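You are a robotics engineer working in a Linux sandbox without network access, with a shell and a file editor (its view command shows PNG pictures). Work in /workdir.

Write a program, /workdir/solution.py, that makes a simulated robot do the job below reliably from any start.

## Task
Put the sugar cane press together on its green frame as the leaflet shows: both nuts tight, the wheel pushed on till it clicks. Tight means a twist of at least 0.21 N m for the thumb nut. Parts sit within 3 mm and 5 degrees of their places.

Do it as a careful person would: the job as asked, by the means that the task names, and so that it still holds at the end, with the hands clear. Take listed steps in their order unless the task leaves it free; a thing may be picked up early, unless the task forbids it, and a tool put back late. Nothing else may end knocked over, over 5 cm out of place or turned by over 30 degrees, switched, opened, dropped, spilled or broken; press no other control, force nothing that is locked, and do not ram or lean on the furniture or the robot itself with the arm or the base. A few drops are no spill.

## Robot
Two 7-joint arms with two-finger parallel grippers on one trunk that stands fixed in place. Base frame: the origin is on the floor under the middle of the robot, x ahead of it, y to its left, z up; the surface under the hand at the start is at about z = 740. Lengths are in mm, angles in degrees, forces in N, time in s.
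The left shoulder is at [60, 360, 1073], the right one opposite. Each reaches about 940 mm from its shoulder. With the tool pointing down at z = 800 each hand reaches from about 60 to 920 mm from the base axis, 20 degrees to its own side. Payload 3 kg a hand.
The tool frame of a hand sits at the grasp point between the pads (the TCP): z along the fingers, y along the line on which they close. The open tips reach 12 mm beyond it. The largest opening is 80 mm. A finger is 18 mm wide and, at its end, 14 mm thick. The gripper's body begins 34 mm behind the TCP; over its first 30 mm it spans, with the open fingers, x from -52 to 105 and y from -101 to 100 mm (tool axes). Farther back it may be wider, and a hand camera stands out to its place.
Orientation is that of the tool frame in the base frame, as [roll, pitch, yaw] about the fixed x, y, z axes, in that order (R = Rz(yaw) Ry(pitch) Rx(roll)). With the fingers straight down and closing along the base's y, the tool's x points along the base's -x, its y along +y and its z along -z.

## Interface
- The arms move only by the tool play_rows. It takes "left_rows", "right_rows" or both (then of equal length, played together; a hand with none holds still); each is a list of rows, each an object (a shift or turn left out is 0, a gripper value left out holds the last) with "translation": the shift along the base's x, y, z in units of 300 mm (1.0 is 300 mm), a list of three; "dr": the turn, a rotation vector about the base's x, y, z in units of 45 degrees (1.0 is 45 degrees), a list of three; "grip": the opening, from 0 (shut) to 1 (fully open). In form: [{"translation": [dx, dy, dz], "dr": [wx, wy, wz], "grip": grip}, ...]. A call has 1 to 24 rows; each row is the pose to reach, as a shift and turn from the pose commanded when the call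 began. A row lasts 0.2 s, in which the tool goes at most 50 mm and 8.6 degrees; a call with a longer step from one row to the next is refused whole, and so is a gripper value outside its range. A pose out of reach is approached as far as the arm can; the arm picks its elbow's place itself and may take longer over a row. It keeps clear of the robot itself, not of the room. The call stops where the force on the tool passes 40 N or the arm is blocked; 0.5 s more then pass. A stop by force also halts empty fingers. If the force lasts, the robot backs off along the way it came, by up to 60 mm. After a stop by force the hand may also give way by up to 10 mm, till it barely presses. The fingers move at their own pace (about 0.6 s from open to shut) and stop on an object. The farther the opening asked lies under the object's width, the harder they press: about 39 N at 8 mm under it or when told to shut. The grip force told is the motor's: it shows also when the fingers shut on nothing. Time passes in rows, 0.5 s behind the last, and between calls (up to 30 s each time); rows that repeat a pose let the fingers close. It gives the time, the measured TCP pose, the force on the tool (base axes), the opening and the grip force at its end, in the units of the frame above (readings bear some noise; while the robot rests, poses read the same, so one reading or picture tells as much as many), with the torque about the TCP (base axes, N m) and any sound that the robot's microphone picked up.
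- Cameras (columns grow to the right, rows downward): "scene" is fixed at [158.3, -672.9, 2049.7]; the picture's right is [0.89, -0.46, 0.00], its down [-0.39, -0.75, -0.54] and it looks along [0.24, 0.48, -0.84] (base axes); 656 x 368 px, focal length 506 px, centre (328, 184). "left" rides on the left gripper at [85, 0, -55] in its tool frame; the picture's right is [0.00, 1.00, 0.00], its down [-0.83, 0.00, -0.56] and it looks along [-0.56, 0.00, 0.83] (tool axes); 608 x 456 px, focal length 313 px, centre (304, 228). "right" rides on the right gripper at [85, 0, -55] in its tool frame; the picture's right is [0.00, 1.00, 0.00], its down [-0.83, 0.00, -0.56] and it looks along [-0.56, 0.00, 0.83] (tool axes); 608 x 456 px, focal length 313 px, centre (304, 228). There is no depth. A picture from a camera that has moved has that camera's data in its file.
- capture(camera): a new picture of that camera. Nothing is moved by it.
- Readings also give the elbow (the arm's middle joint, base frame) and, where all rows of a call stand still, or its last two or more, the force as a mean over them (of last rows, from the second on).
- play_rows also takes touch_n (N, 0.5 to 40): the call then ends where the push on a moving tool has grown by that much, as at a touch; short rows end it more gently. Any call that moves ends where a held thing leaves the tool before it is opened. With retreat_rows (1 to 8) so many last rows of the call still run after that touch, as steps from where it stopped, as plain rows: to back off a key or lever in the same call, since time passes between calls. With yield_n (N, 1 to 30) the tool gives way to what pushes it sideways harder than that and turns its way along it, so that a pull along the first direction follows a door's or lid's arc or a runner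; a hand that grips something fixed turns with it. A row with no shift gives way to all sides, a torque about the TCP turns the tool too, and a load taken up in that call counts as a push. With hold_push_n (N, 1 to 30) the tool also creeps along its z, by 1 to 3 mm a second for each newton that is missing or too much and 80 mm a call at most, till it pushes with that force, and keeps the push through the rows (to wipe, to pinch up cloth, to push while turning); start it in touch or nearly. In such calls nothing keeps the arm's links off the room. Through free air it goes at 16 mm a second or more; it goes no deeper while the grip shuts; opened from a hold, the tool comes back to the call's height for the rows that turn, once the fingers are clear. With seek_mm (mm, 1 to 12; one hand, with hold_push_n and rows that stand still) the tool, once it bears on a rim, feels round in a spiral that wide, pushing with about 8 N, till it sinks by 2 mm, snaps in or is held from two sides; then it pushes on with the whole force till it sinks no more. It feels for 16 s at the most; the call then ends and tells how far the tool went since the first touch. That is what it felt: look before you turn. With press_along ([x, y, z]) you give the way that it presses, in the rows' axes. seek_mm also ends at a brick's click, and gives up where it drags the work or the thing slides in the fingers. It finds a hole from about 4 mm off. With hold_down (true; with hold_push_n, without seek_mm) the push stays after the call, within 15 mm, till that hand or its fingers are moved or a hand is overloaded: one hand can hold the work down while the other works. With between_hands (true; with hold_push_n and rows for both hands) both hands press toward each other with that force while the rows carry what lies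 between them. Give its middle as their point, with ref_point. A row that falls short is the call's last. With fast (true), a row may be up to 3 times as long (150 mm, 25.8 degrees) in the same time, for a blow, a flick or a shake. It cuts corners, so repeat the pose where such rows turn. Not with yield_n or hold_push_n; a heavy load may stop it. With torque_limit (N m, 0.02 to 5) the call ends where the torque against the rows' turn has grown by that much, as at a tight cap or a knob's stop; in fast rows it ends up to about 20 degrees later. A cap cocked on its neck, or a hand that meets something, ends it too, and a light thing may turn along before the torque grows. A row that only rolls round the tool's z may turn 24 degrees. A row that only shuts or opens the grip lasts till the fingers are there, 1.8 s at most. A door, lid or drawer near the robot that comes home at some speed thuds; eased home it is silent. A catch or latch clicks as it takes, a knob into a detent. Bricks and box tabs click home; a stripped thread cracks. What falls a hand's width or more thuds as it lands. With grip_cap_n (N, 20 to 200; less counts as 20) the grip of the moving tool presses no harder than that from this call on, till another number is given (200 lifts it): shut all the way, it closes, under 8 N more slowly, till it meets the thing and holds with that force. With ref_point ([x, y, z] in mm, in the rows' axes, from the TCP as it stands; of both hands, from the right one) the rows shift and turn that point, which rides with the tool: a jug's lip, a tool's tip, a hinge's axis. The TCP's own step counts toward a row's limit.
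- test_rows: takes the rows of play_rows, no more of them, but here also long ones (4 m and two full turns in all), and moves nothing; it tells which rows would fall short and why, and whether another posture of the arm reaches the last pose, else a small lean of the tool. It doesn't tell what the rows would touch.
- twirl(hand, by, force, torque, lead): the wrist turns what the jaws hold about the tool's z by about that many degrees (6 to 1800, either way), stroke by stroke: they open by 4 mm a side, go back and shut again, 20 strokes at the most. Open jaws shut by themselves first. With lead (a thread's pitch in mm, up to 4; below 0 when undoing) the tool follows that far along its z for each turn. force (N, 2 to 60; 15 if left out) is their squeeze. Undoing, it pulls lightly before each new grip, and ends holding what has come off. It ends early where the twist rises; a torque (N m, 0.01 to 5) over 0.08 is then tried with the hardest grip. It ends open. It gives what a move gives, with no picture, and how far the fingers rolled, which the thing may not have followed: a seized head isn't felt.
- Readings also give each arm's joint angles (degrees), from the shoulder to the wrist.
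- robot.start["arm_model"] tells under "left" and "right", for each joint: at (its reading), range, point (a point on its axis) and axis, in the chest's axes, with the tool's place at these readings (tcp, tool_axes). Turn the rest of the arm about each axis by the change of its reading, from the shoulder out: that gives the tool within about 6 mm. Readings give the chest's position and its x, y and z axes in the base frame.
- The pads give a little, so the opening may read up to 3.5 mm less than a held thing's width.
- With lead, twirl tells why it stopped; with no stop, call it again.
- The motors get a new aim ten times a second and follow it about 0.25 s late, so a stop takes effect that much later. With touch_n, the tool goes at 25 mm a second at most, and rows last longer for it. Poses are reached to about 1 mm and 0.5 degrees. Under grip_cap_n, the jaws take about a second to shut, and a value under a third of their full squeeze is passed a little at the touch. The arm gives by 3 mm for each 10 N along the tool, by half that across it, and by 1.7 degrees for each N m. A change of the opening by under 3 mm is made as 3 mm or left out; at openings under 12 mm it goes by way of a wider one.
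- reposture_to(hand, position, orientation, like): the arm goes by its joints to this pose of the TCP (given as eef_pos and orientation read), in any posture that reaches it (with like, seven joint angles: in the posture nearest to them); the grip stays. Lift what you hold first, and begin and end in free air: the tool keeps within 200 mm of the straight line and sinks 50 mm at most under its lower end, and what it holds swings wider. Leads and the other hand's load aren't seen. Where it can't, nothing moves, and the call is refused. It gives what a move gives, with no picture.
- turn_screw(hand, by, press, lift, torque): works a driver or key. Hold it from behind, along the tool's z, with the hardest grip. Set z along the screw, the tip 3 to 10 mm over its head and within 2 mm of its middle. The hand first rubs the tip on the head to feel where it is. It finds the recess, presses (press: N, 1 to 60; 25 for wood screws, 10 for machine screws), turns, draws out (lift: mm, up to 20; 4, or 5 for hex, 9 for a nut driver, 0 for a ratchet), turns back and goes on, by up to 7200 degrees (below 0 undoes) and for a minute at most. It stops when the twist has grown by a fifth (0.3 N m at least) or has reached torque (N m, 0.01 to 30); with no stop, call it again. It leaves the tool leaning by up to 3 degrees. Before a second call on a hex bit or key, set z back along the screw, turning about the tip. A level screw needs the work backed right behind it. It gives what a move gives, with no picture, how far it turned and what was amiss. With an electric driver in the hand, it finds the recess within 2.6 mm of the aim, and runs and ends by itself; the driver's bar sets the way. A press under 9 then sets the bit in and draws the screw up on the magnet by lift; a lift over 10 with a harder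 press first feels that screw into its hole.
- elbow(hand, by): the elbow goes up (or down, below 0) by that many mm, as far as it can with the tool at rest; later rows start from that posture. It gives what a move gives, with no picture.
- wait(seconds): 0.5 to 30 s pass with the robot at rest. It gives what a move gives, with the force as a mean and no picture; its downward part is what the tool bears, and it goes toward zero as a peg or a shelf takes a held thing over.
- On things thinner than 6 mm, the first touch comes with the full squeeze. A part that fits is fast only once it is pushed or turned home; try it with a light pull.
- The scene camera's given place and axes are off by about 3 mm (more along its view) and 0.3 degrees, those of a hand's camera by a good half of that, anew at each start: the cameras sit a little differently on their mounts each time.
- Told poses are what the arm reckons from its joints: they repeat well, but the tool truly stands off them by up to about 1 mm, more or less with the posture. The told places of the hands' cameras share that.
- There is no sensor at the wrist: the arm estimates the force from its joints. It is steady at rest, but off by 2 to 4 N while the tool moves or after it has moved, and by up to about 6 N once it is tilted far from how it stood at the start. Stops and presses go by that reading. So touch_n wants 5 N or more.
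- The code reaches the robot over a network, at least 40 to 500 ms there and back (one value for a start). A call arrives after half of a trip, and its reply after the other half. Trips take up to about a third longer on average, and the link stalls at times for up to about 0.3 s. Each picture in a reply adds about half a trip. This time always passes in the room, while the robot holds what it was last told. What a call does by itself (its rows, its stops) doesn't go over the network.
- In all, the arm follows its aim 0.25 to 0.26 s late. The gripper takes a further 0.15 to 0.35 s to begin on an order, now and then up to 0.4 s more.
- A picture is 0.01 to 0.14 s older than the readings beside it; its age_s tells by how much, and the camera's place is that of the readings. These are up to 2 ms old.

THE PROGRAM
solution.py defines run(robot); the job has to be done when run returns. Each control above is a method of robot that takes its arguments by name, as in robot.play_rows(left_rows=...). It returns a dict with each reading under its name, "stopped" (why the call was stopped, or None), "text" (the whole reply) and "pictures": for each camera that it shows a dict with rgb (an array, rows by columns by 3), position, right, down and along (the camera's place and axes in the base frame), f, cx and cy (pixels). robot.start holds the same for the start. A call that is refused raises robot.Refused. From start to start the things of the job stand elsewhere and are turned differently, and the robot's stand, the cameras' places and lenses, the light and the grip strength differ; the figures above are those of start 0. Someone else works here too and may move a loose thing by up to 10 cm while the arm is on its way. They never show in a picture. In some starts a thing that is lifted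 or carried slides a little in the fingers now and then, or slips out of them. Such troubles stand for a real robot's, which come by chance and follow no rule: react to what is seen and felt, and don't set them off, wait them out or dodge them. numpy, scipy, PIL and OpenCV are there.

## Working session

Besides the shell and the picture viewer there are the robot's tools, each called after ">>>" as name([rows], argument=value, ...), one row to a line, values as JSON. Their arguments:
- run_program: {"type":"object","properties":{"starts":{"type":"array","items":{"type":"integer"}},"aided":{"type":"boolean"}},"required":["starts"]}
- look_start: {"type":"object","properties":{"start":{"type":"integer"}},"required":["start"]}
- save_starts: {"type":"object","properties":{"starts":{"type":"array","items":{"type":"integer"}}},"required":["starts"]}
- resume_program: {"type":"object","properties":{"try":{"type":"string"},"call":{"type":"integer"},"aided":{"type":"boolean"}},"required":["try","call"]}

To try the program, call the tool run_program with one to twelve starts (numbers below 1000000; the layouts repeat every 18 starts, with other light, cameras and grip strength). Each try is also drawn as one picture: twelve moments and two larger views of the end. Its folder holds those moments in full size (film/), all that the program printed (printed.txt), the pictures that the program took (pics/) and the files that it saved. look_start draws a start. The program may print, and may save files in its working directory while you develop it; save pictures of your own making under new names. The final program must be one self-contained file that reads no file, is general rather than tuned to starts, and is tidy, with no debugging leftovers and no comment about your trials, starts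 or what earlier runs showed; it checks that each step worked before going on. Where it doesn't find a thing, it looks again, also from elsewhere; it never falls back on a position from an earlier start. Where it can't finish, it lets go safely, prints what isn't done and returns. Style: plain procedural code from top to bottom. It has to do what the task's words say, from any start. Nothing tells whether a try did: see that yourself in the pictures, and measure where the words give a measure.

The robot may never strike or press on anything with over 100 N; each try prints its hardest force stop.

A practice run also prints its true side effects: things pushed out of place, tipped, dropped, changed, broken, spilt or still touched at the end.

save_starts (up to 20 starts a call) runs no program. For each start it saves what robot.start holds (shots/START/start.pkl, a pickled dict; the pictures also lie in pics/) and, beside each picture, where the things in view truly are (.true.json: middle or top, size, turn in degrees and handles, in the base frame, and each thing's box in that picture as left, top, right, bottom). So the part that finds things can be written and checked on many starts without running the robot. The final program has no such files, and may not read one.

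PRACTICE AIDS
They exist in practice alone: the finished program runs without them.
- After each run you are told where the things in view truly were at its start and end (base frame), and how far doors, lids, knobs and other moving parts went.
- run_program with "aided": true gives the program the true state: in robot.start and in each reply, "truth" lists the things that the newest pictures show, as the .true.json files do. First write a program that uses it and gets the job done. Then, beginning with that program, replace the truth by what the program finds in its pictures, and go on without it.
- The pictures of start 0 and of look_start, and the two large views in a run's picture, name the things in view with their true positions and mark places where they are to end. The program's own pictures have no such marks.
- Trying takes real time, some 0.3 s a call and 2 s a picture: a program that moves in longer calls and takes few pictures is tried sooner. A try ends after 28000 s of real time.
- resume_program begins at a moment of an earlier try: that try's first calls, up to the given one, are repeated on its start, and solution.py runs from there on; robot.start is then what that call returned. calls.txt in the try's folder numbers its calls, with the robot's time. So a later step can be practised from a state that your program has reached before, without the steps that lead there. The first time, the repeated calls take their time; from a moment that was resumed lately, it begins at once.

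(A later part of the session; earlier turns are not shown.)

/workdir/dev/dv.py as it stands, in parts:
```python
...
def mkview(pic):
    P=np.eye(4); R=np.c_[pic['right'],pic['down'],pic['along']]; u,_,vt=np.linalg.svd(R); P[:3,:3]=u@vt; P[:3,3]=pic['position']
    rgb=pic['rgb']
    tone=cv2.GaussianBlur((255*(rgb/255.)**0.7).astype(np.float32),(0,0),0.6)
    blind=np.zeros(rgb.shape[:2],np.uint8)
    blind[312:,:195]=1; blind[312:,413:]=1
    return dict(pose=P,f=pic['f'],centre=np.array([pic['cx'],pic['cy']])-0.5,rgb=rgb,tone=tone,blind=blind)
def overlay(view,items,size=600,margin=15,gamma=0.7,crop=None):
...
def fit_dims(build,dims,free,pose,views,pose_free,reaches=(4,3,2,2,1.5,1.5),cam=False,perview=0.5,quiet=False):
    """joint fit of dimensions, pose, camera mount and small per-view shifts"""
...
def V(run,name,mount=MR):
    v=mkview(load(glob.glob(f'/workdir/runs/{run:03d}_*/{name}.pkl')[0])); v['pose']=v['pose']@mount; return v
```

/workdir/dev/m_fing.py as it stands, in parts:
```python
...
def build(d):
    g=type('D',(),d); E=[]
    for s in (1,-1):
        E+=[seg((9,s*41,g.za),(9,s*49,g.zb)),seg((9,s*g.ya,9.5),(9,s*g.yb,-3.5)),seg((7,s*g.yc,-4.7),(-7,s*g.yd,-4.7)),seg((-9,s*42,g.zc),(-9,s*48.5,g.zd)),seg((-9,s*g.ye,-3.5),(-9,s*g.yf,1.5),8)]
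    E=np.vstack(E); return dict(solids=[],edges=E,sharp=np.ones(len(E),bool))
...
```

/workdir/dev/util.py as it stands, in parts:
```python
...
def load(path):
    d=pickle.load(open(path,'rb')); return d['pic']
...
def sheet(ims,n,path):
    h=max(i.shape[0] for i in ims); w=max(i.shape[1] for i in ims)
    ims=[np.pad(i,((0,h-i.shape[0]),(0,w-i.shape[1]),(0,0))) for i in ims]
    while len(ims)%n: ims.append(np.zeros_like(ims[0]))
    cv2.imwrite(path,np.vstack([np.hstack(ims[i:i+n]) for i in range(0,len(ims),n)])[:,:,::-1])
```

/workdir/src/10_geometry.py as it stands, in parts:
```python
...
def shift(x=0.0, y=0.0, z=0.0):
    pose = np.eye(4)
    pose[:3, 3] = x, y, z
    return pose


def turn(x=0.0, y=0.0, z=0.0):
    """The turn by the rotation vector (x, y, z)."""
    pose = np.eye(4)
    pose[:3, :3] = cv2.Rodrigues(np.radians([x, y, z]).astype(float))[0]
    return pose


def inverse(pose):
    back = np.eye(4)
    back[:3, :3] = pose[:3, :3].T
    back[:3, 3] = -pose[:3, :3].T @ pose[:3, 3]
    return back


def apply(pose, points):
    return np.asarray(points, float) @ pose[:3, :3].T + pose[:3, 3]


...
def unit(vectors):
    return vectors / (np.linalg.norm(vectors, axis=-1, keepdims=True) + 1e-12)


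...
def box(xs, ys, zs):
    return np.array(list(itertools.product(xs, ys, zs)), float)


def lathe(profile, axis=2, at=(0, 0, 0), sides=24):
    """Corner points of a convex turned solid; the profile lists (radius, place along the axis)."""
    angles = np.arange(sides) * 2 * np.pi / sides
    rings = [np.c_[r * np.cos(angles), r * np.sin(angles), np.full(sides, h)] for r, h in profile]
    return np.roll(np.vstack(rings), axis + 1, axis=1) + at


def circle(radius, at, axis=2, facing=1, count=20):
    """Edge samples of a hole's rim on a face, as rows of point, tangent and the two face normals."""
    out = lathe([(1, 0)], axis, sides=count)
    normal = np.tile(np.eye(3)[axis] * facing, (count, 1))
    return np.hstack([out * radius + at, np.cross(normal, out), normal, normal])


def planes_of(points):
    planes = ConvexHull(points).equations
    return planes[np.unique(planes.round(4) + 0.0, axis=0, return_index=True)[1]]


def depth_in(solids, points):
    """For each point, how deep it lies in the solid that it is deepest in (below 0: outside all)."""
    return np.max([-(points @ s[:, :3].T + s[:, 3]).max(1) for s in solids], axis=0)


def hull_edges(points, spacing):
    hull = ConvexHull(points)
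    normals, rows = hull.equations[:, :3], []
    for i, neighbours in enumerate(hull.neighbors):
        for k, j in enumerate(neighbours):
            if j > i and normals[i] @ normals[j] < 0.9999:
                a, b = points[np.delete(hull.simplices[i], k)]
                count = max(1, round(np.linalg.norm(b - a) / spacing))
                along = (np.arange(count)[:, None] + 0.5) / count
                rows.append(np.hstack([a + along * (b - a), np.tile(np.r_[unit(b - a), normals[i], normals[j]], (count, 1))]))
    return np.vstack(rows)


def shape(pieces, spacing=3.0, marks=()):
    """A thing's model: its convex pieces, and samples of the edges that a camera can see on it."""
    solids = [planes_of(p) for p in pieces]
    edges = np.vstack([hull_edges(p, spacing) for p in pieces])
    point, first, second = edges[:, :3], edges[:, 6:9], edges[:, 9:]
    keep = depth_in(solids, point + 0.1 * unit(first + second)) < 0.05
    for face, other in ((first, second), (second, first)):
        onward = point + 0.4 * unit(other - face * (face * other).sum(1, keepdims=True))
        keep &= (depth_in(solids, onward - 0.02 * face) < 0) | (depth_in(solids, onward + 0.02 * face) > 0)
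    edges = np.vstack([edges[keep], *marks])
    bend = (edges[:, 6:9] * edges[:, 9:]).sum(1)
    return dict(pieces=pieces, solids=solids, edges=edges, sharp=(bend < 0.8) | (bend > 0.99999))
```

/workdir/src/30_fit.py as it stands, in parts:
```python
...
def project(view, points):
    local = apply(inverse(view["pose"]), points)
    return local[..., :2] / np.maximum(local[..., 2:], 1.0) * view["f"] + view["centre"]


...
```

View /workdir/pics/a.png

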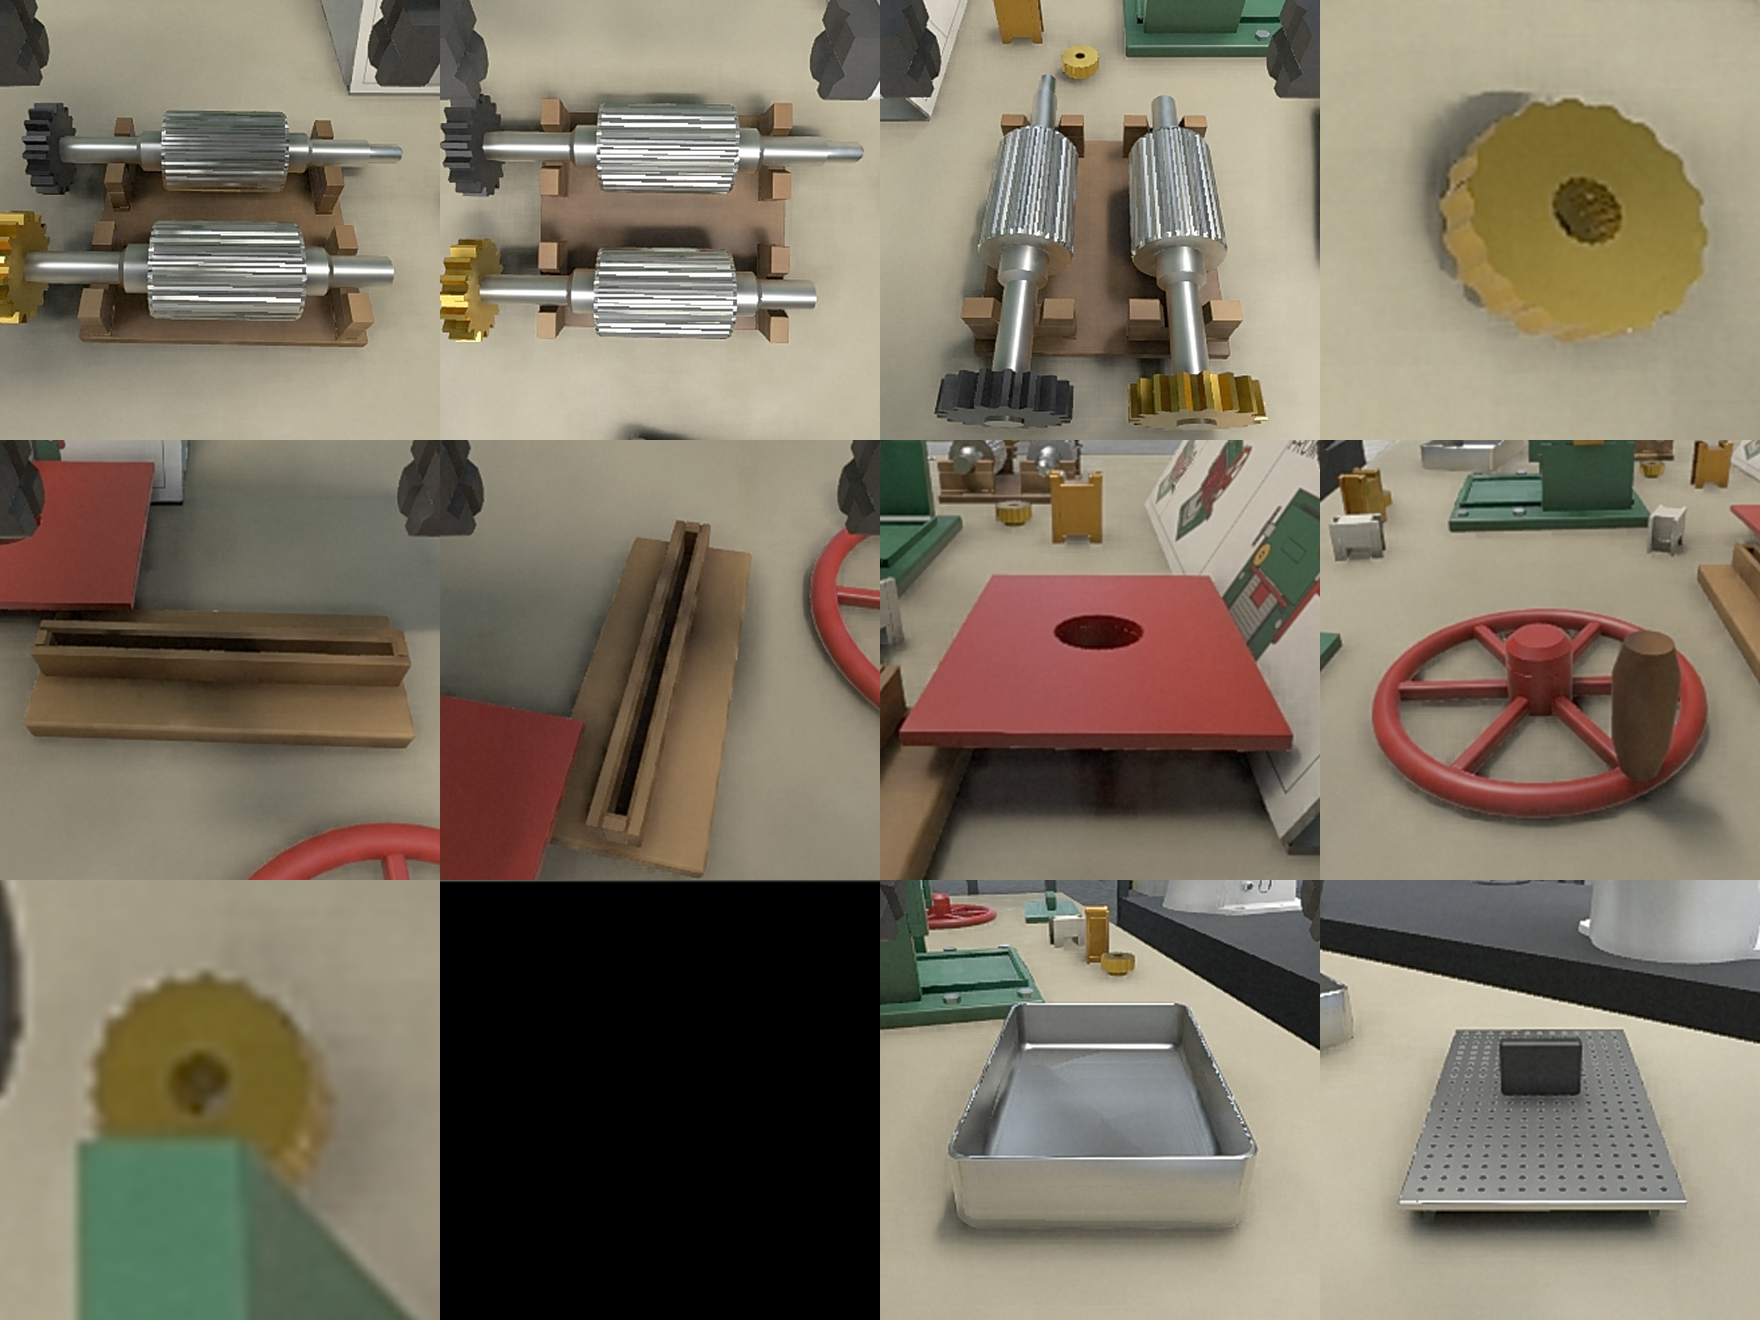

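```bash
cd /workdir && python3 - <<'E'
s=open('src/10_geometry.py').read()
a=s.index('def circle(')
b=s.index('def planes_of(')
s=s[:a]+'''def rounded(half_x, half_y, radius, z):
    """Corner points of a level rectangle with rounded corners."""
    arc = lathe([(radius, z)], sides=16)
    return np.vstack([arc + (sx * (half_x - radius), sy * (half_y - radius), 0) for sx in (1, -1) for sy in (1, -1)])


def rings(profile, axis=2, at=(0, 0, 0), count=20):
    """Edge samples round the inner corners of a turned profile, which has the material on its left."""
    out, up, rows = lathe([(1, 0)], axis, sides=count), np.eye(3)[axis], []
    normals = [out * dh - up * dr for dr, dh in unit(np.diff(profile, axis=0))]
    for (r, h), before, after in zip(profile[1:], normals, normals[1:]):
        rows.append(np.hstack([out * r + up * h + at, np.cross(up, out), before, after]))
    return np.vstack(rows)


def hole(radius, height, facing=1, **place):
    """Edge samples of a hole's rim on a face."""
    return rings([(radius + 1, height), (radius, height), (radius, height - facing)][::facing], **place)


'''+s[b:]
a=s.index('def hull_edges(')
s=s[:a]+'''def hull_edges(points, spacing):
    """Samples of a convex solid's edges, as rows of point, tangent and the normals of the two faces."""
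    hull = ConvexHull(points)
    normals, rows = hull.equations[:, :3], []
    for i, neighbours in enumerate(hull.neighbors):
        for k, j in enumerate(neighbours):
            if j > i and normals[i] @ normals[j] < 0.9999:
                a, b = points[np.delete(hull.simplices[i], k)]
                count = max(1, round(np.linalg.norm(b - a) / spacing))
                along = (np.arange(count)[:, None] + 0.5) / count
                rows.append(np.hstack([a + along * (b - a), np.tile(np.r_[unit(b - a), normals[i], normals[j]], (count, 1))]))
    return np.vstack(rows)


def hull_skin(points, spacing):
    """Points spread over a convex solid's faces."""
    patches = []
    for corners in points[ConvexHull(points).simplices]:
        count = int(np.ptp(corners, axis=0).max() / spacing * 1.5) + 1
        u, v = np.triu_indices(count + 1)
        patches.append(np.c_[u, v - u, count - v] / count @ corners)
    skin = np.vstack(patches)
    return skin[np.unique((skin / spacing).round(), axis=0, return_index=True)[1]]


def shape(pieces, spacing, marks=(), bare=()):
    """A thing's model: convex solids, points on their skin, and samples of the edges that a camera can see.
    marks are further edges, bare are further solids whose own edges don't show."""
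    solids = [planes_of(p) for p in [*pieces, *bare]]
    edges = np.vstack([np.empty((0, 12))] + [hull_edges(p, spacing) for p in pieces])
    point, first, second = edges[:, :3], edges[:, 6:9], edges[:, 9:]
    keep = depth_in(solids, point + 0.1 * unit(first + second)) < 0.05
    for face, other in ((first, second), (second, first)):
        onward = point + 0.4 * unit(other - face * (face * other).sum(1, keepdims=True))
        keep &= (depth_in(solids, onward - 0.02 * face) < 0) | (depth_in(solids, onward + 0.02 * face) > 0)
    edges = np.vstack([edges[keep], *marks])
    skin = np.vstack([hull_skin(p, 1.4 * spacing) for p in [*pieces, *bare]])
    skin = skin[depth_in(solids, skin) < 0.1]
    corners = np.vstack([*pieces, *bare])
    corners = corners[ConvexHull(corners).vertices]
    middle = (corners.min(0) + corners.max(0)) / 2
    return dict(solids=solids, edges=edges, sharp=(edges[:, 6:9] * edges[:, 9:]).sum(1) < 0.8, corners=corners,
                skin=np.vstack([skin, corners]), middle=middle, radius=np.linalg.norm(corners - middle, axis=1).max())
'''
open('src/10_geometry.py','w').write(s)
E
cat > dev/m_parts2.py <<'E'
exec(open('/workdir/dev/dv.py').read())
I=lambda x,y,z,a: shift(x,y,z)@turn(z=a)
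G=lambda d: type('D',(),d)
E4=np.eye(4); out=[]
def go(name,build,dims,pose,views,fixed=(),show=(0,),pf=[3,3,1e-4,1e-4,1e-4,3],**kw):
    print(name)
    d,T,vs=fit_dims(build,dims,[k for k in dims if k not in fixed],pose,views,pf,**kw)
    for i in show: out.append(overlay(vs[i],[(build(d),T)],440))
    return d,T,vs
MR=shift(0.0,0.9,2.0)@turn(-0.1,0.14,0.04)
R4=lambda n:[V(4,n+str(i),MR) for i in range(3)]
# left mount of start 1 from the strainer
def strainer(d):
    g=G(d); P=[box((-g.x,g.x),(-g.y,g.y),(g.z0,g.z1)),box((-g.tx,g.tx),(-g.ty,g.ty),(g.z1,g.h))]+[box((-g.lx,g.lx),(s*(g.ly-2),s*g.ly),(0,g.z0)) for s in (1,-1)]
    return shape(P,3)
L4=lambda n,m:[V(4,n+str(i),m) for i in range(3)]
v0=L4('strainer',E4)+[V(5,f'strainer{i}',E4) for i in (3,4,5)]
d,T,vs=go('strainer',strainer,dict(x=69,y=43,z0=10,z1=12,tx=4,ty=16,h=36,lx=58,ly=38),I(379,431,740,34),v0,fixed=['x','y','h'],cam=True,perview=0.3,show=())
ML=shift(*np.mean([(inverse(a['pose'])@b['pose'])[:3,3] for a,b in zip(v0,vs)],0)); print(ML[:3,3])
def pan(d):
    g=G(d); block=np.vstack([rounded(g.x,g.y,g.c,g.h),rounded(g.bx,g.by,g.c,g.zb)])
    walls=[box((s*72.5,s*74),(-44,44),(2,29)) for s in (1,-1)]+[box((-70,70),(s*46,s*47),(2,29)) for s in (1,-1)]+[box((-71,71),(-45,45),(0,2))]
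    return shape([],3,[hull_edges(block,3)],walls)
go('pan',pan,dict(x=75,y=49,c=8,h=30,bx=74,by=48,zb=1),I(392,219,740,75),L4('pan',ML)+[V(5,'pan3',ML)],fixed=[],show=(0,3))
def wheel(d):
    g=G(d); P=[lathe([(g.hr,0),(g.hr,g.h0),(g.hr1,g.h1)]),lathe([(g.kr0,11),(g.kr,g.kz0),(g.kr,g.kz),(g.kr1,g.kh)],at=(g.kx,0,0))]
    for k in range(6): P.append(apply(turn(z=60*k),lathe([(g.sw,13),(g.sw,g.R)],0,(0,0,g.z),12)))
    a=np.radians(np.arange(0,391,30)); prof=np.c_[g.R+g.r*np.cos(a),g.z+g.r*np.sin(a)]
    bare=[apply(turn(z=15*k),lathe([(g.r-0.9,-9.5),(g.r-0.9,9.5)],1,(g.R-0.3,0,g.z),8)) for k in range(24)]
    return shape(P,4,[rings(prof,count=72)],bare)
go('wheel',wheel,dict(hr=15,h0=30,hr1=11,h1=34,kr0=5,kr=10,kz0=35,kz=52,kr1=7,kh=64,kx=70,R=70,r=6,z=6,sw=4),I(467,-345,740,-60),R4('wheel')+[V(5,'wheel3',MR)],show=(0,3),reaches=(6,4,3,2,2,1.5))
def rest(d):
    g=G(d); P=[box((-g.x,g.x),(-g.y,g.y),(0,g.t))]
    for a in (1,-1):
        for s in (1,-1):
            for t in (1,-1): P.append(box((a*g.p+t*g.i,a*g.p+t*g.o),(s*g.y0,s*g.y1),(g.t,g.h)))
    return shape(P,3)
go('rest',rest,dict(x=66,y=75,t=6,p=39.5,i=9,o=25,y0=58,y1=68,h=38),I(592,257,740,-1),L4('rollers',ML),show=(0,2))
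def stand(d):
    g=G(d); P=[box((-g.x,g.x),(-g.y,g.y),(0,g.t))]+[box((s*g.i,s*g.o),(-g.y,g.y),(g.t,g.h)) for s in (1,-1)]
    return shape(P,3)
go('stand',stand,dict(x=30,y=75,t=9,i=4,o=9,h=28),I(605,-287,740,-2),R4('stand'),show=(0,2))
def leaflet(d):
    g=G(d); P=[np.vstack([box((g.x0,g.x0+3),(-g.y,g.y),(g.z0,)),box((g.x1,g.x1+3),(-g.y,g.y),(g.h,))])]
    return shape(P,10)
vs=[V(3,'leaf0',MR),V(4,'fr1',MR),V(4,'fr2',MR),V(4,'fr7',MR),V(4,'fr4',MR),V(5,'guard3',MR)]
go('leaflet',leaflet,dict(x0=-96,x1=40,y=210,z0=1,h=265),I(817,-56,740,0),vs,pf=[1e-4,3,1e-4,1e-4,1e-4,1],show=(0,3),reaches=(20,12,8,4,3,2))
def nut(d):
    g=G(d); return shape([lathe([(g.R,g.z),(g.R,g.h)],sides=30),lathe([(g.b,0),(g.b,g.z)])],2,[hole(g.r,g.h)])
go('nut',nut,dict(R=14.5,h=16,r=4.2,z=5,b=9),I(609,96,740,0),[V(4,'tip0',ML),V(4,'nut0',ML),V(5,'guard3',MR),V(5,'fr20',MR)],fixed=['h'],show=(0,2))
sheet(out,4,'/workdir/pics/a.png')
E
python3 dev/m_parts2.py
```

```text
strainer
pose [379.05 430.16 740.  ] [-0.   -0.   34.16] share 0.74 mount [ 0.61  0.57  1.56  0.19  0.01 -0.02] perview rms 0.15
z0=10.63(0.24), z1=13.07(0.22), tx=3.81(0.10), ty=15.55(0.18), lx=56.48(0.94), ly=39.61(0.24)
[0.61355137 0.57238939 1.56283136]
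pan
pose [391.82 217.9  740.  ] [-0.    0.   75.36] share 0.72 mount [-0. -0.  0.  0. -0.  0.] perview rms 0.23
x=74.21(0.20), y=48.10(0.13), c=7.52(0.64), h=30.35(0.44), bx=73.12(0.36), by=48.60(0.39), zb=-2.57(0.66)
wheel
pose [ 466.67 -344.67  740.  ] [ -0.    -0.   -59.91] share 0.72 mount [-0.  0.  0. -0. -0.  0.] perview rms 0.14
hr=15.15(0.14), h0=29.25(0.48), hr1=11.10(0.16), h1=33.15(0.45), kr0=7.19(0.35), kr=11.01(0.21), kz0=34.69(2.19), kz=52.11(1.47), kr1=7.94(0.14), kh=63.16(0.35), kx=70.07(0.21), R=69.85(0.14), r=5.68(0.07), z=5.44(0.38), sw=3.86(0.08)
rest
pose [591.86 256.01 740.  ] [-0.   -0.   -0.71] share 0.58 mount [ 0. -0. -0.  0.  0. -0.] perview rms 0.27
x=65.68(0.21), y=75.99(0.27), t=6.77(0.58), p=39.03(0.12), i=10.30(0.15), o=25.98(0.12), y0=58.23(0.16), y1=68.12(0.19), h=38.98(0.48)
stand
pose [ 604.61 -287.21  740.  ] [-0.   -0.   -1.95] share 0.64 mount [ 0.  0. -0.  0.  0.  0.] perview rms 0.12
x=29.81(0.12), y=74.99(0.24), t=9.72(0.38), i=3.09(0.06), o=8.40(0.07), h=25.57(0.36)
leaflet
pose [817.   -55.28 740.  ] [0.  0.  0.2] share 0.7 mount [-0. -0.  0.  0. -0. -0.] perview rms 0.16
x0=-96.79(0.39), x1=50.91(0.98), y=209.86(0.33), z0=4.62(0.52), h=265.14(0.48)
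nut
pose [609.11  95.13 740.  ] [0.  0.  0.1] share 0.65 mount [ 0. -0.  0.  0. -0.  0.] perview rms 0.33
R=14.67(0.09), r=4.20(0.12), z=4.99(0.48), b=8.81(1.34)
```

View /workdir/pics/a.png

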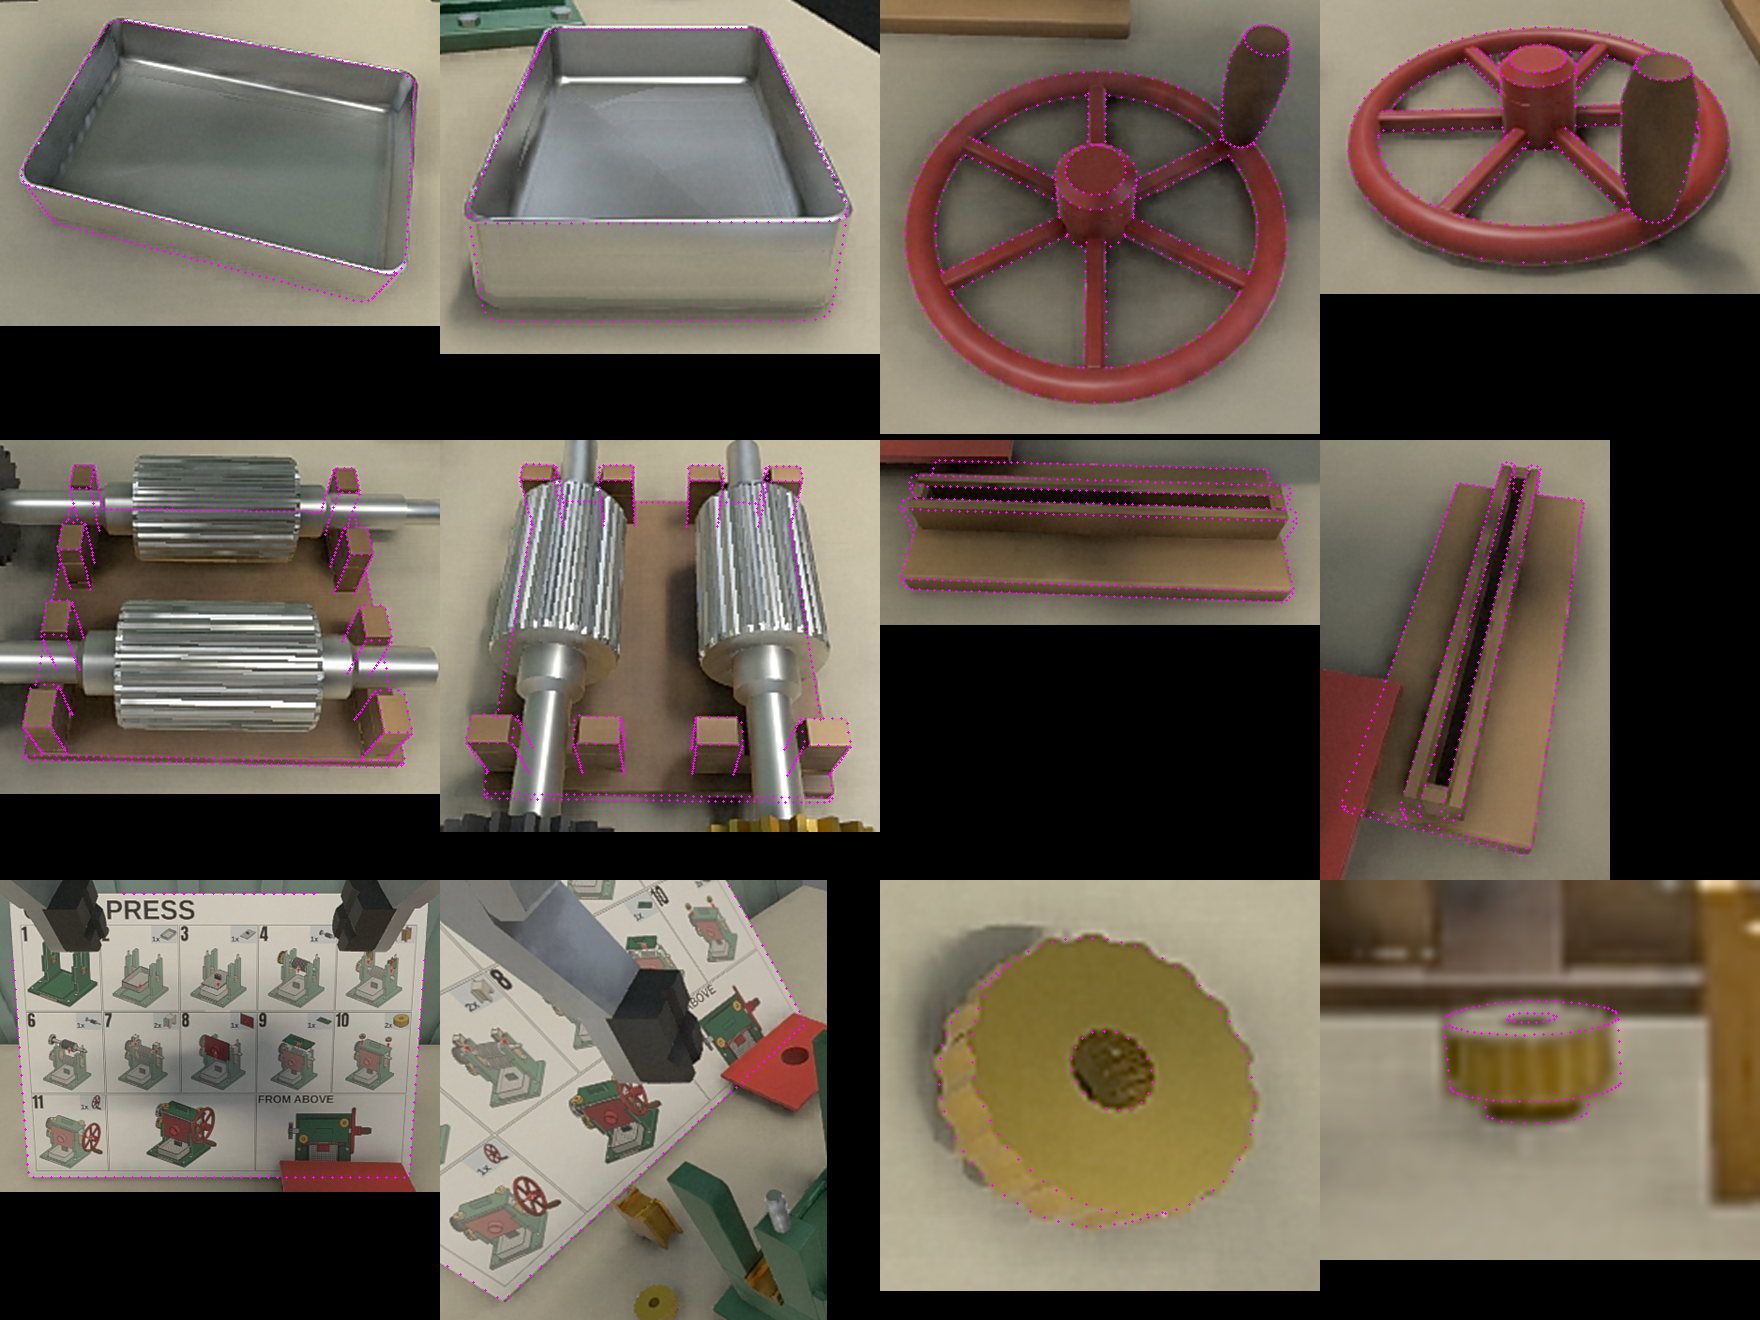

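```bash
cd /workdir && cat > src/20_models.py <<'E'


# ---------------------------------------------------------------- the press and its parts
# The frame's axes: the origin is on the table under the middle of the rollers, x points away from the guard's side,
# y toward the gears, z up. Each part's axes are the frame's when it is in place, but for the wheel's (z along its hub).

BOTH = (1, -1)


def frame_shape():
    pieces = [box((-121.5, 55.7), (-87.5, 87.5), (0, 10)), box((-115.4, -113), (-50.5, 50.5), (10, 16.5)),
              box((41, 43.4), (-50.5, 50.5), (10, 16.5))]
    for s in BOTH:
        side, bush = (s * 56.3, s * 69.7), (s * 52.5, s * 73.5)
        pieces += [box((-115.4, 43.4), (s * 50.5, s * 52.9), (10, 16.5)), box((-39.7, 39.7), side, (10, 69.5)),
                   box((-12.6, 12.6), bush, (69.5, 76)), box((-46.3, -39.7), (s * 66, s * 69.7), (54.5, 114)),
                   np.vstack([box((-50.6, -46.3), side, (54.5, 114)), box((-50.6, -49.4), side, (119,))]),
                   lathe([(4, 164), (4, 186.5), (2.8, 188)], at=(-s * 26, s * 63, 0), sides=16)]
        pieces += [lathe([(6.2, 10), (6.2, 15)], at=(x, s * 76, 0), sides=6) for x in (-110, -60)]
        for t in BOTH:
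            pieces += [np.vstack([box((t * 12.6, t * 39.7), side, (69.5, 161)), box((t * 15.6, t * 39.7), side, (164,))]),
                       box((t * 8.5, t * 12.6), bush, (76, 85))]
    return shape(pieces, 3)


def pan_shape():
    walls = [box((s * 72.5, s * 74), (-44, 44), (0, 29.8)) for s in BOTH] + [box((-70, 70), (s * 46.3, s * 47.8), (0, 29.8)) for s in BOTH]
    rim = hull_edges(np.vstack([rounded(74.2, 48.1, 7.5, 30), rounded(74.2, 48.1, 7.5, 0)]), 3)
    return shape([], 3, [rim[rim[:, 2] > 1]], walls + [box((-72, 72), (-46, 46), (0, 1.5))])


def strainer_shape():
    legs = [box((-57, 57), (s * 37.5, s * 39.5), (0, 10.5)) for s in BOTH]
    return shape([box((-69, 69), (-43, 43), (10.5, 12.8)), box((-3.9, 3.9), (-15.7, 15.7), (12.8, 36))], 3, bare=legs)


def roller_shape(end, tip=()):
    profiles = [[(24.3, -35), (24.3, 35)], [(8, -52), (12, -48.5), (12, 48.5), (8, 52)], [(8, -end), (8, 98)],
                [(26, 98), (26, 111.5)], *tip]
    return shape([lathe(profile, 1) for profile in profiles], 3)


def bearing_shape(height, notch, floor):
    pieces = [box((-12, 12), (-10.5, 10.5), (notch, floor))]
    for s in BOTH:
        pieces += [box((s * 8.5, s * 12), (-10.5, 10.5), (0, height))]
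        pieces += [box((s * 12, s * 18), (t * 7.6, t * 10.5), (0, height)) for t in BOTH]
    return shape(pieces, 2)


def guard_shape():
    return shape([box((-2.5, 2.5), (-65, 65), (-50, 50))], 3,
                 [hole(16, 2.5, axis=0, count=30), rings([(16, -20), (16, -24.5), (19, -24.5), (19, -20)], 0, count=30)],
                 [lathe([(18.8, -2.5), (18.8, -24.5)], 0)])


def plate_shape():
    holes = [hole(5, 8, at=(-s * 26, s * 63, 0)) for s in BOTH]
    return shape([box((-38, 38), (-78, 78), (0, 8)), box((-7, 7), (-28, 28), (8, 28))], 3, holes)


def nut_shape():
    return shape([lathe([(14.6, 5), (14.6, 16)], sides=30), lathe([(8.8, 0), (8.8, 5)])], 2, [hole(4.2, 16), hole(4.2, 0, -1)])


def wheel_shape():
    pieces = [lathe([(15.1, 0), (15.1, 30), (11.1, 34)]), lathe([(7, 11), (11, 35), (11, 52), (8, 64)], at=(70, 0, 0))]
    pieces += [apply(turn(z=60 * k), lathe([(3.8, 13), (3.8, 66)], 0, (0, 0, 5.8), 12)) for k in range(6)]
    rim = [apply(turn(z=20 * k), lathe([(5, -13), (5, 13)], 1, (69.5, 0, 5.8), 8)) for k in range(18)]
    round_it = np.radians(np.arange(0, 391, 30))
    return shape(pieces, 4, [rings(np.c_[70 + 5.7 * np.cos(round_it), 5.8 + 5.7 * np.sin(round_it)], count=72)], rim)


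def rest_shape():
    horns = [box((x + t * 10.3, x + t * 26), (s * 58, s * 68), (6, 38)) for x in (39, -39) for s in BOTH for t in BOTH]
    return shape([box((-66, 66), (-75, 75), (0, 6)), *horns], 4)


def stand_shape():
    return shape([box((-30, 30), (-75, 75), (0, 10))] + [box((s * 3.1, s * 8.4), (-70, 70), (10, 27)) for s in BOTH], 4)


def leaflet_shape():
    sheet = np.vstack([box((-97, -94), (-210, 210), (4,)), box((51, 54), (-210, 210), (265,))])
    return shape([sheet], 7, bare=[np.vstack([box((-90, 96), (-200, 200), (0,)), box((20,), (-200, 200), (190,))])])
E
cat > dev/truth.py <<'E'
NAMES={'juice pan':'pan','strainer':'strainer','plain roller':'plain roller','drive roller':'drive roller','bronze bearing':'bronze bearing','nylon bearing':'nylon bearing','finger guard':'guard','top plate':'top plate','thumb nut':'nut','hand wheel':'wheel','roller rest':'rest','guard stand':'stand','leaflet':'leaflet'}
def true_pose(t):
    n=NAMES[t['name']]; x,y,z=t['centre']; a=t['yaw']; z0=t['foot_top_z'][0]
    if n=='wheel': return shift(x,y,z0)@turn(z=a)@shift(-2.5)
    if n=='plain roller': return shift(x,y,z)@turn(z=a+90)@shift(y=-16)
    if n=='drive roller': return shift(x,y,z)@turn(z=a+90)@shift(y=-3)
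    if n=='guard': return shift(x,y,z+11)@turn(z=a+90)@turn(y=-90)
    return shift(x,y,z0)@turn(z=a+90)
def load_survey(i):
    import glob,pickle
    return pickle.load(open(glob.glob(f'/workdir/runs/00[789]_start{i+18}/survey.pkl')[0],'rb'))
E
cat > dev/t2.py <<'E'
exec(open('/workdir/dev/dv.py').read()); exec(open('/workdir/src/20_models.py').read()); exec(open('/workdir/dev/truth.py').read())
t=time.time()
M={'frame':frame_shape(),'pan':pan_shape(),'strainer':strainer_shape(),'plain roller':roller_shape(81),'bronze bearing':bearing_shape(48,7,41),'nylon bearing':bearing_shape(29,9,29),'guard':guard_shape(),'top plate':plate_shape(),'nut':nut_shape(),'wheel':wheel_shape(),'rest':rest_shape(),'stand':stand_shape(),'leaflet':leaflet_shape()}
print(time.time()-t,{k:(len(m['edges']),len(m['skin']),len(m['corners'])) for k,m in M.items()})
D={k:[] for k in list(M)+['table']}; refs=[]
for i in range(18):
    d=load_survey(i)
    for s in range(5):
        v=mkview(d[f's{s}']['pic']); L=np.log(cv2.GaussianBlur(v['rgb'].astype(np.float32),(0,0),1.0)+6)
        C=np.dstack([L[...,0]-L[...,1],L[...,2]-L[...,1],L.mean(2)])
        g=np.array([(x,y,740) for x in range(400,800,8) for y in range(-450,450,8)],float); p=project(v,g).round().astype(int); ok=((p>=0)&(p<(608,456))).all(1); p=p[ok]; p=p[v['blind'][p[:,1],p[:,0]]==0]
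        c=C[p[:,1],p[:,0]]; ref=np.median(c,0); refs.append(ref); C-=ref; D['table'].append((c-ref)[::10])
        for t in d[f's{s}']['truth']:
            n=NAMES[t['name']]
            if n not in M or 'box' not in t or (n=='guard' and t['centre'][2]>756): continue
            pts=apply(true_pose(t),M[n]['skin']*[.8,.8,1] if n not in('wheel','leaflet') else M[n]['skin']); pts=pts[np.random.randint(len(pts),size=60)]
            p=project(v,pts).round().astype(int); ok=((p>=0)&(p<(608,456))).all(1); p=p[ok]; p=p[v['blind'][p[:,1],p[:,0]]==0]
            D[n].append(C[p[:,1],p[:,0]])
print(np.mean(refs,0),np.std(refs,0))
ims=[]
for k,c in D.items():
    if not c: continue
    c=np.vstack(c); H=np.histogram2d(c[:,1],c[:,0],100,[[-1.5,1],[-1,1.5]])[0][::-1]; H2=np.histogram2d(c[:,2],c[:,1],100,[[-1.8,0.7],[-1.5,1]])[0][::-1]
    im=np.hstack([cv2.resize(cv2.applyColorMap((np.log1p(h)/np.log1p(h.max())*255).astype(np.uint8),cv2.COLORMAP_INFERNO),(250,250),interpolation=0)[:,:,::-1] for h in (H,H2)]).copy()
    for a in range(0,500,50): im[::3,a]=90
    for a in range(0,250,50): im[a,::3]=90
    im[::2,100]=200; im[100,:250:2]=200; im[::2,400]=200; im[70,250::2]=200
    cv2.putText(im,k,(3,15),0,0.55,(255,255,255),1); ims.append(im)
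sheet(ims,3,'/workdir/pics/a.png')
E
python3 dev/t2.py
```

```text
0.6434714794158936 {'frame': (2352, 9119, 42), 'pan': (358, 2061, 24), 'strainer': (362, 1097, 16), 'plain roller': (1848, 1957, 96), 'bronze bearing': (392, 1460, 8), 'nylon bearing': (308, 917, 8), 'guard': (402, 1972, 32), 'top plate': (436, 1900, 12), 'nut': (412, 522, 84), 'wheel': (2496, 1419, 201), 'rest': (644, 1954, 12), 'stand': (396, 1078, 12), 'leaflet': (416, 5246, 12)}Traceback (most recent call last):
  File "/workdir/dev/t2.py", line 14, in <module>
    n=NAMES[t['name']]
      ~~~~~^^^^^^^^^^^
KeyError: 'mooncake'
```

View /workdir/pics/a.png

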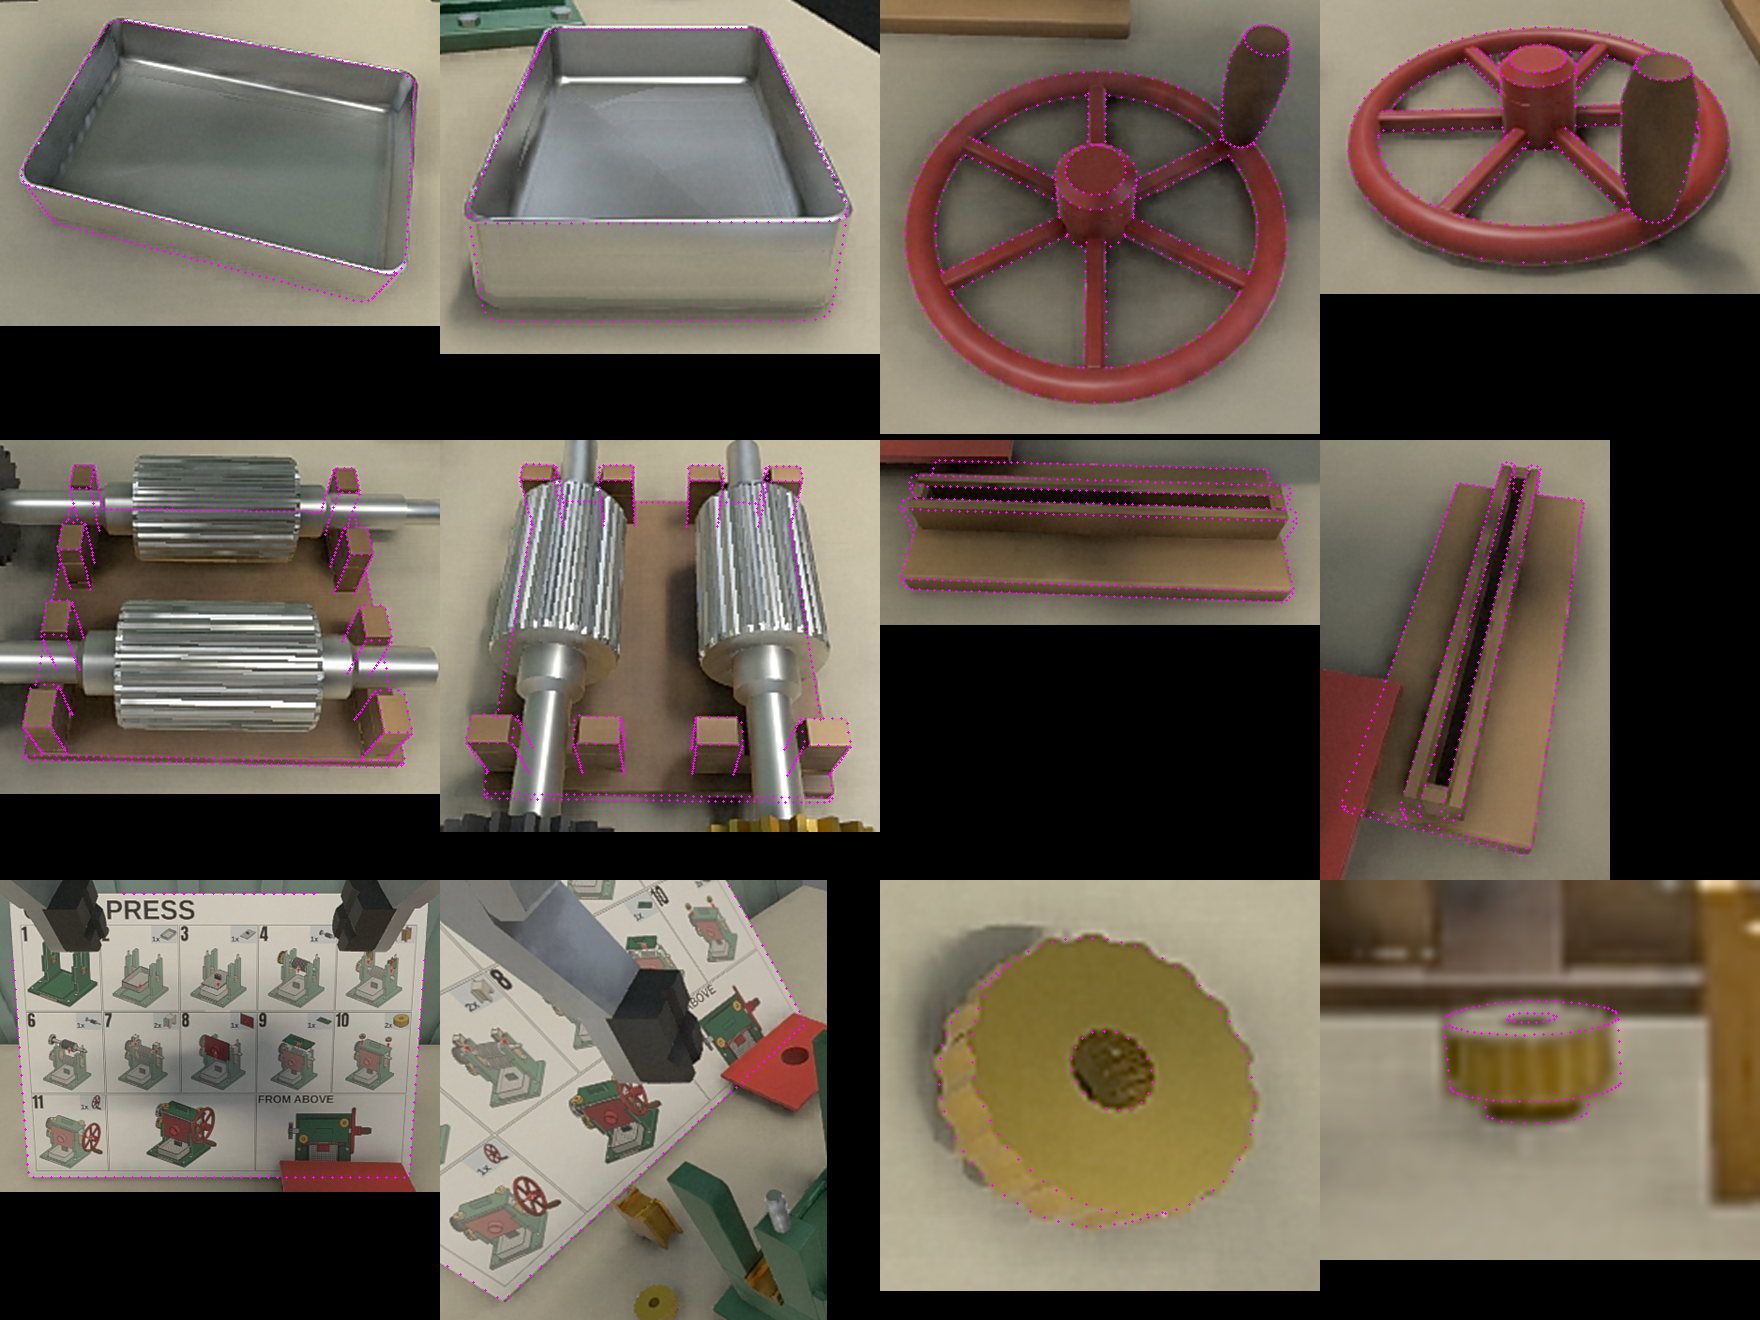

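```bash
cd /workdir && sed -i "s/n=NAMES\[t\['name'\]\]$/n=NAMES.get(t['name'])/" dev/t2.py
python3 dev/t2.py | tail -1 && cp pics/a.png pics/col.png
```

```text
[ 0.06985251 -0.19460233  4.8662252 ] [0.02430695 0.03432774 0.13142319]
```

View /workdir/pics/col.png

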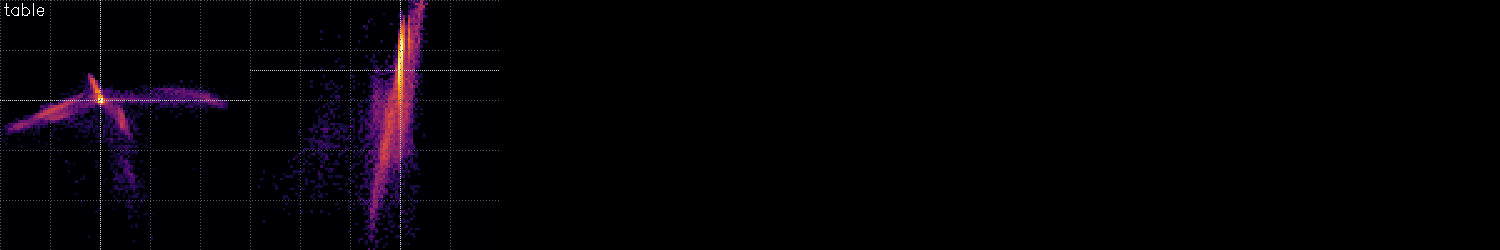

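```bash
cd /workdir && sed -i "s/ or 'box' not in t//" dev/t2.py && python3 dev/t2.py | tail -1 && cp pics/a.png pics/col.png
```

```text
[ 0.06985251 -0.19460233  4.8662252 ] [0.02430695 0.03432774 0.13142319]
```

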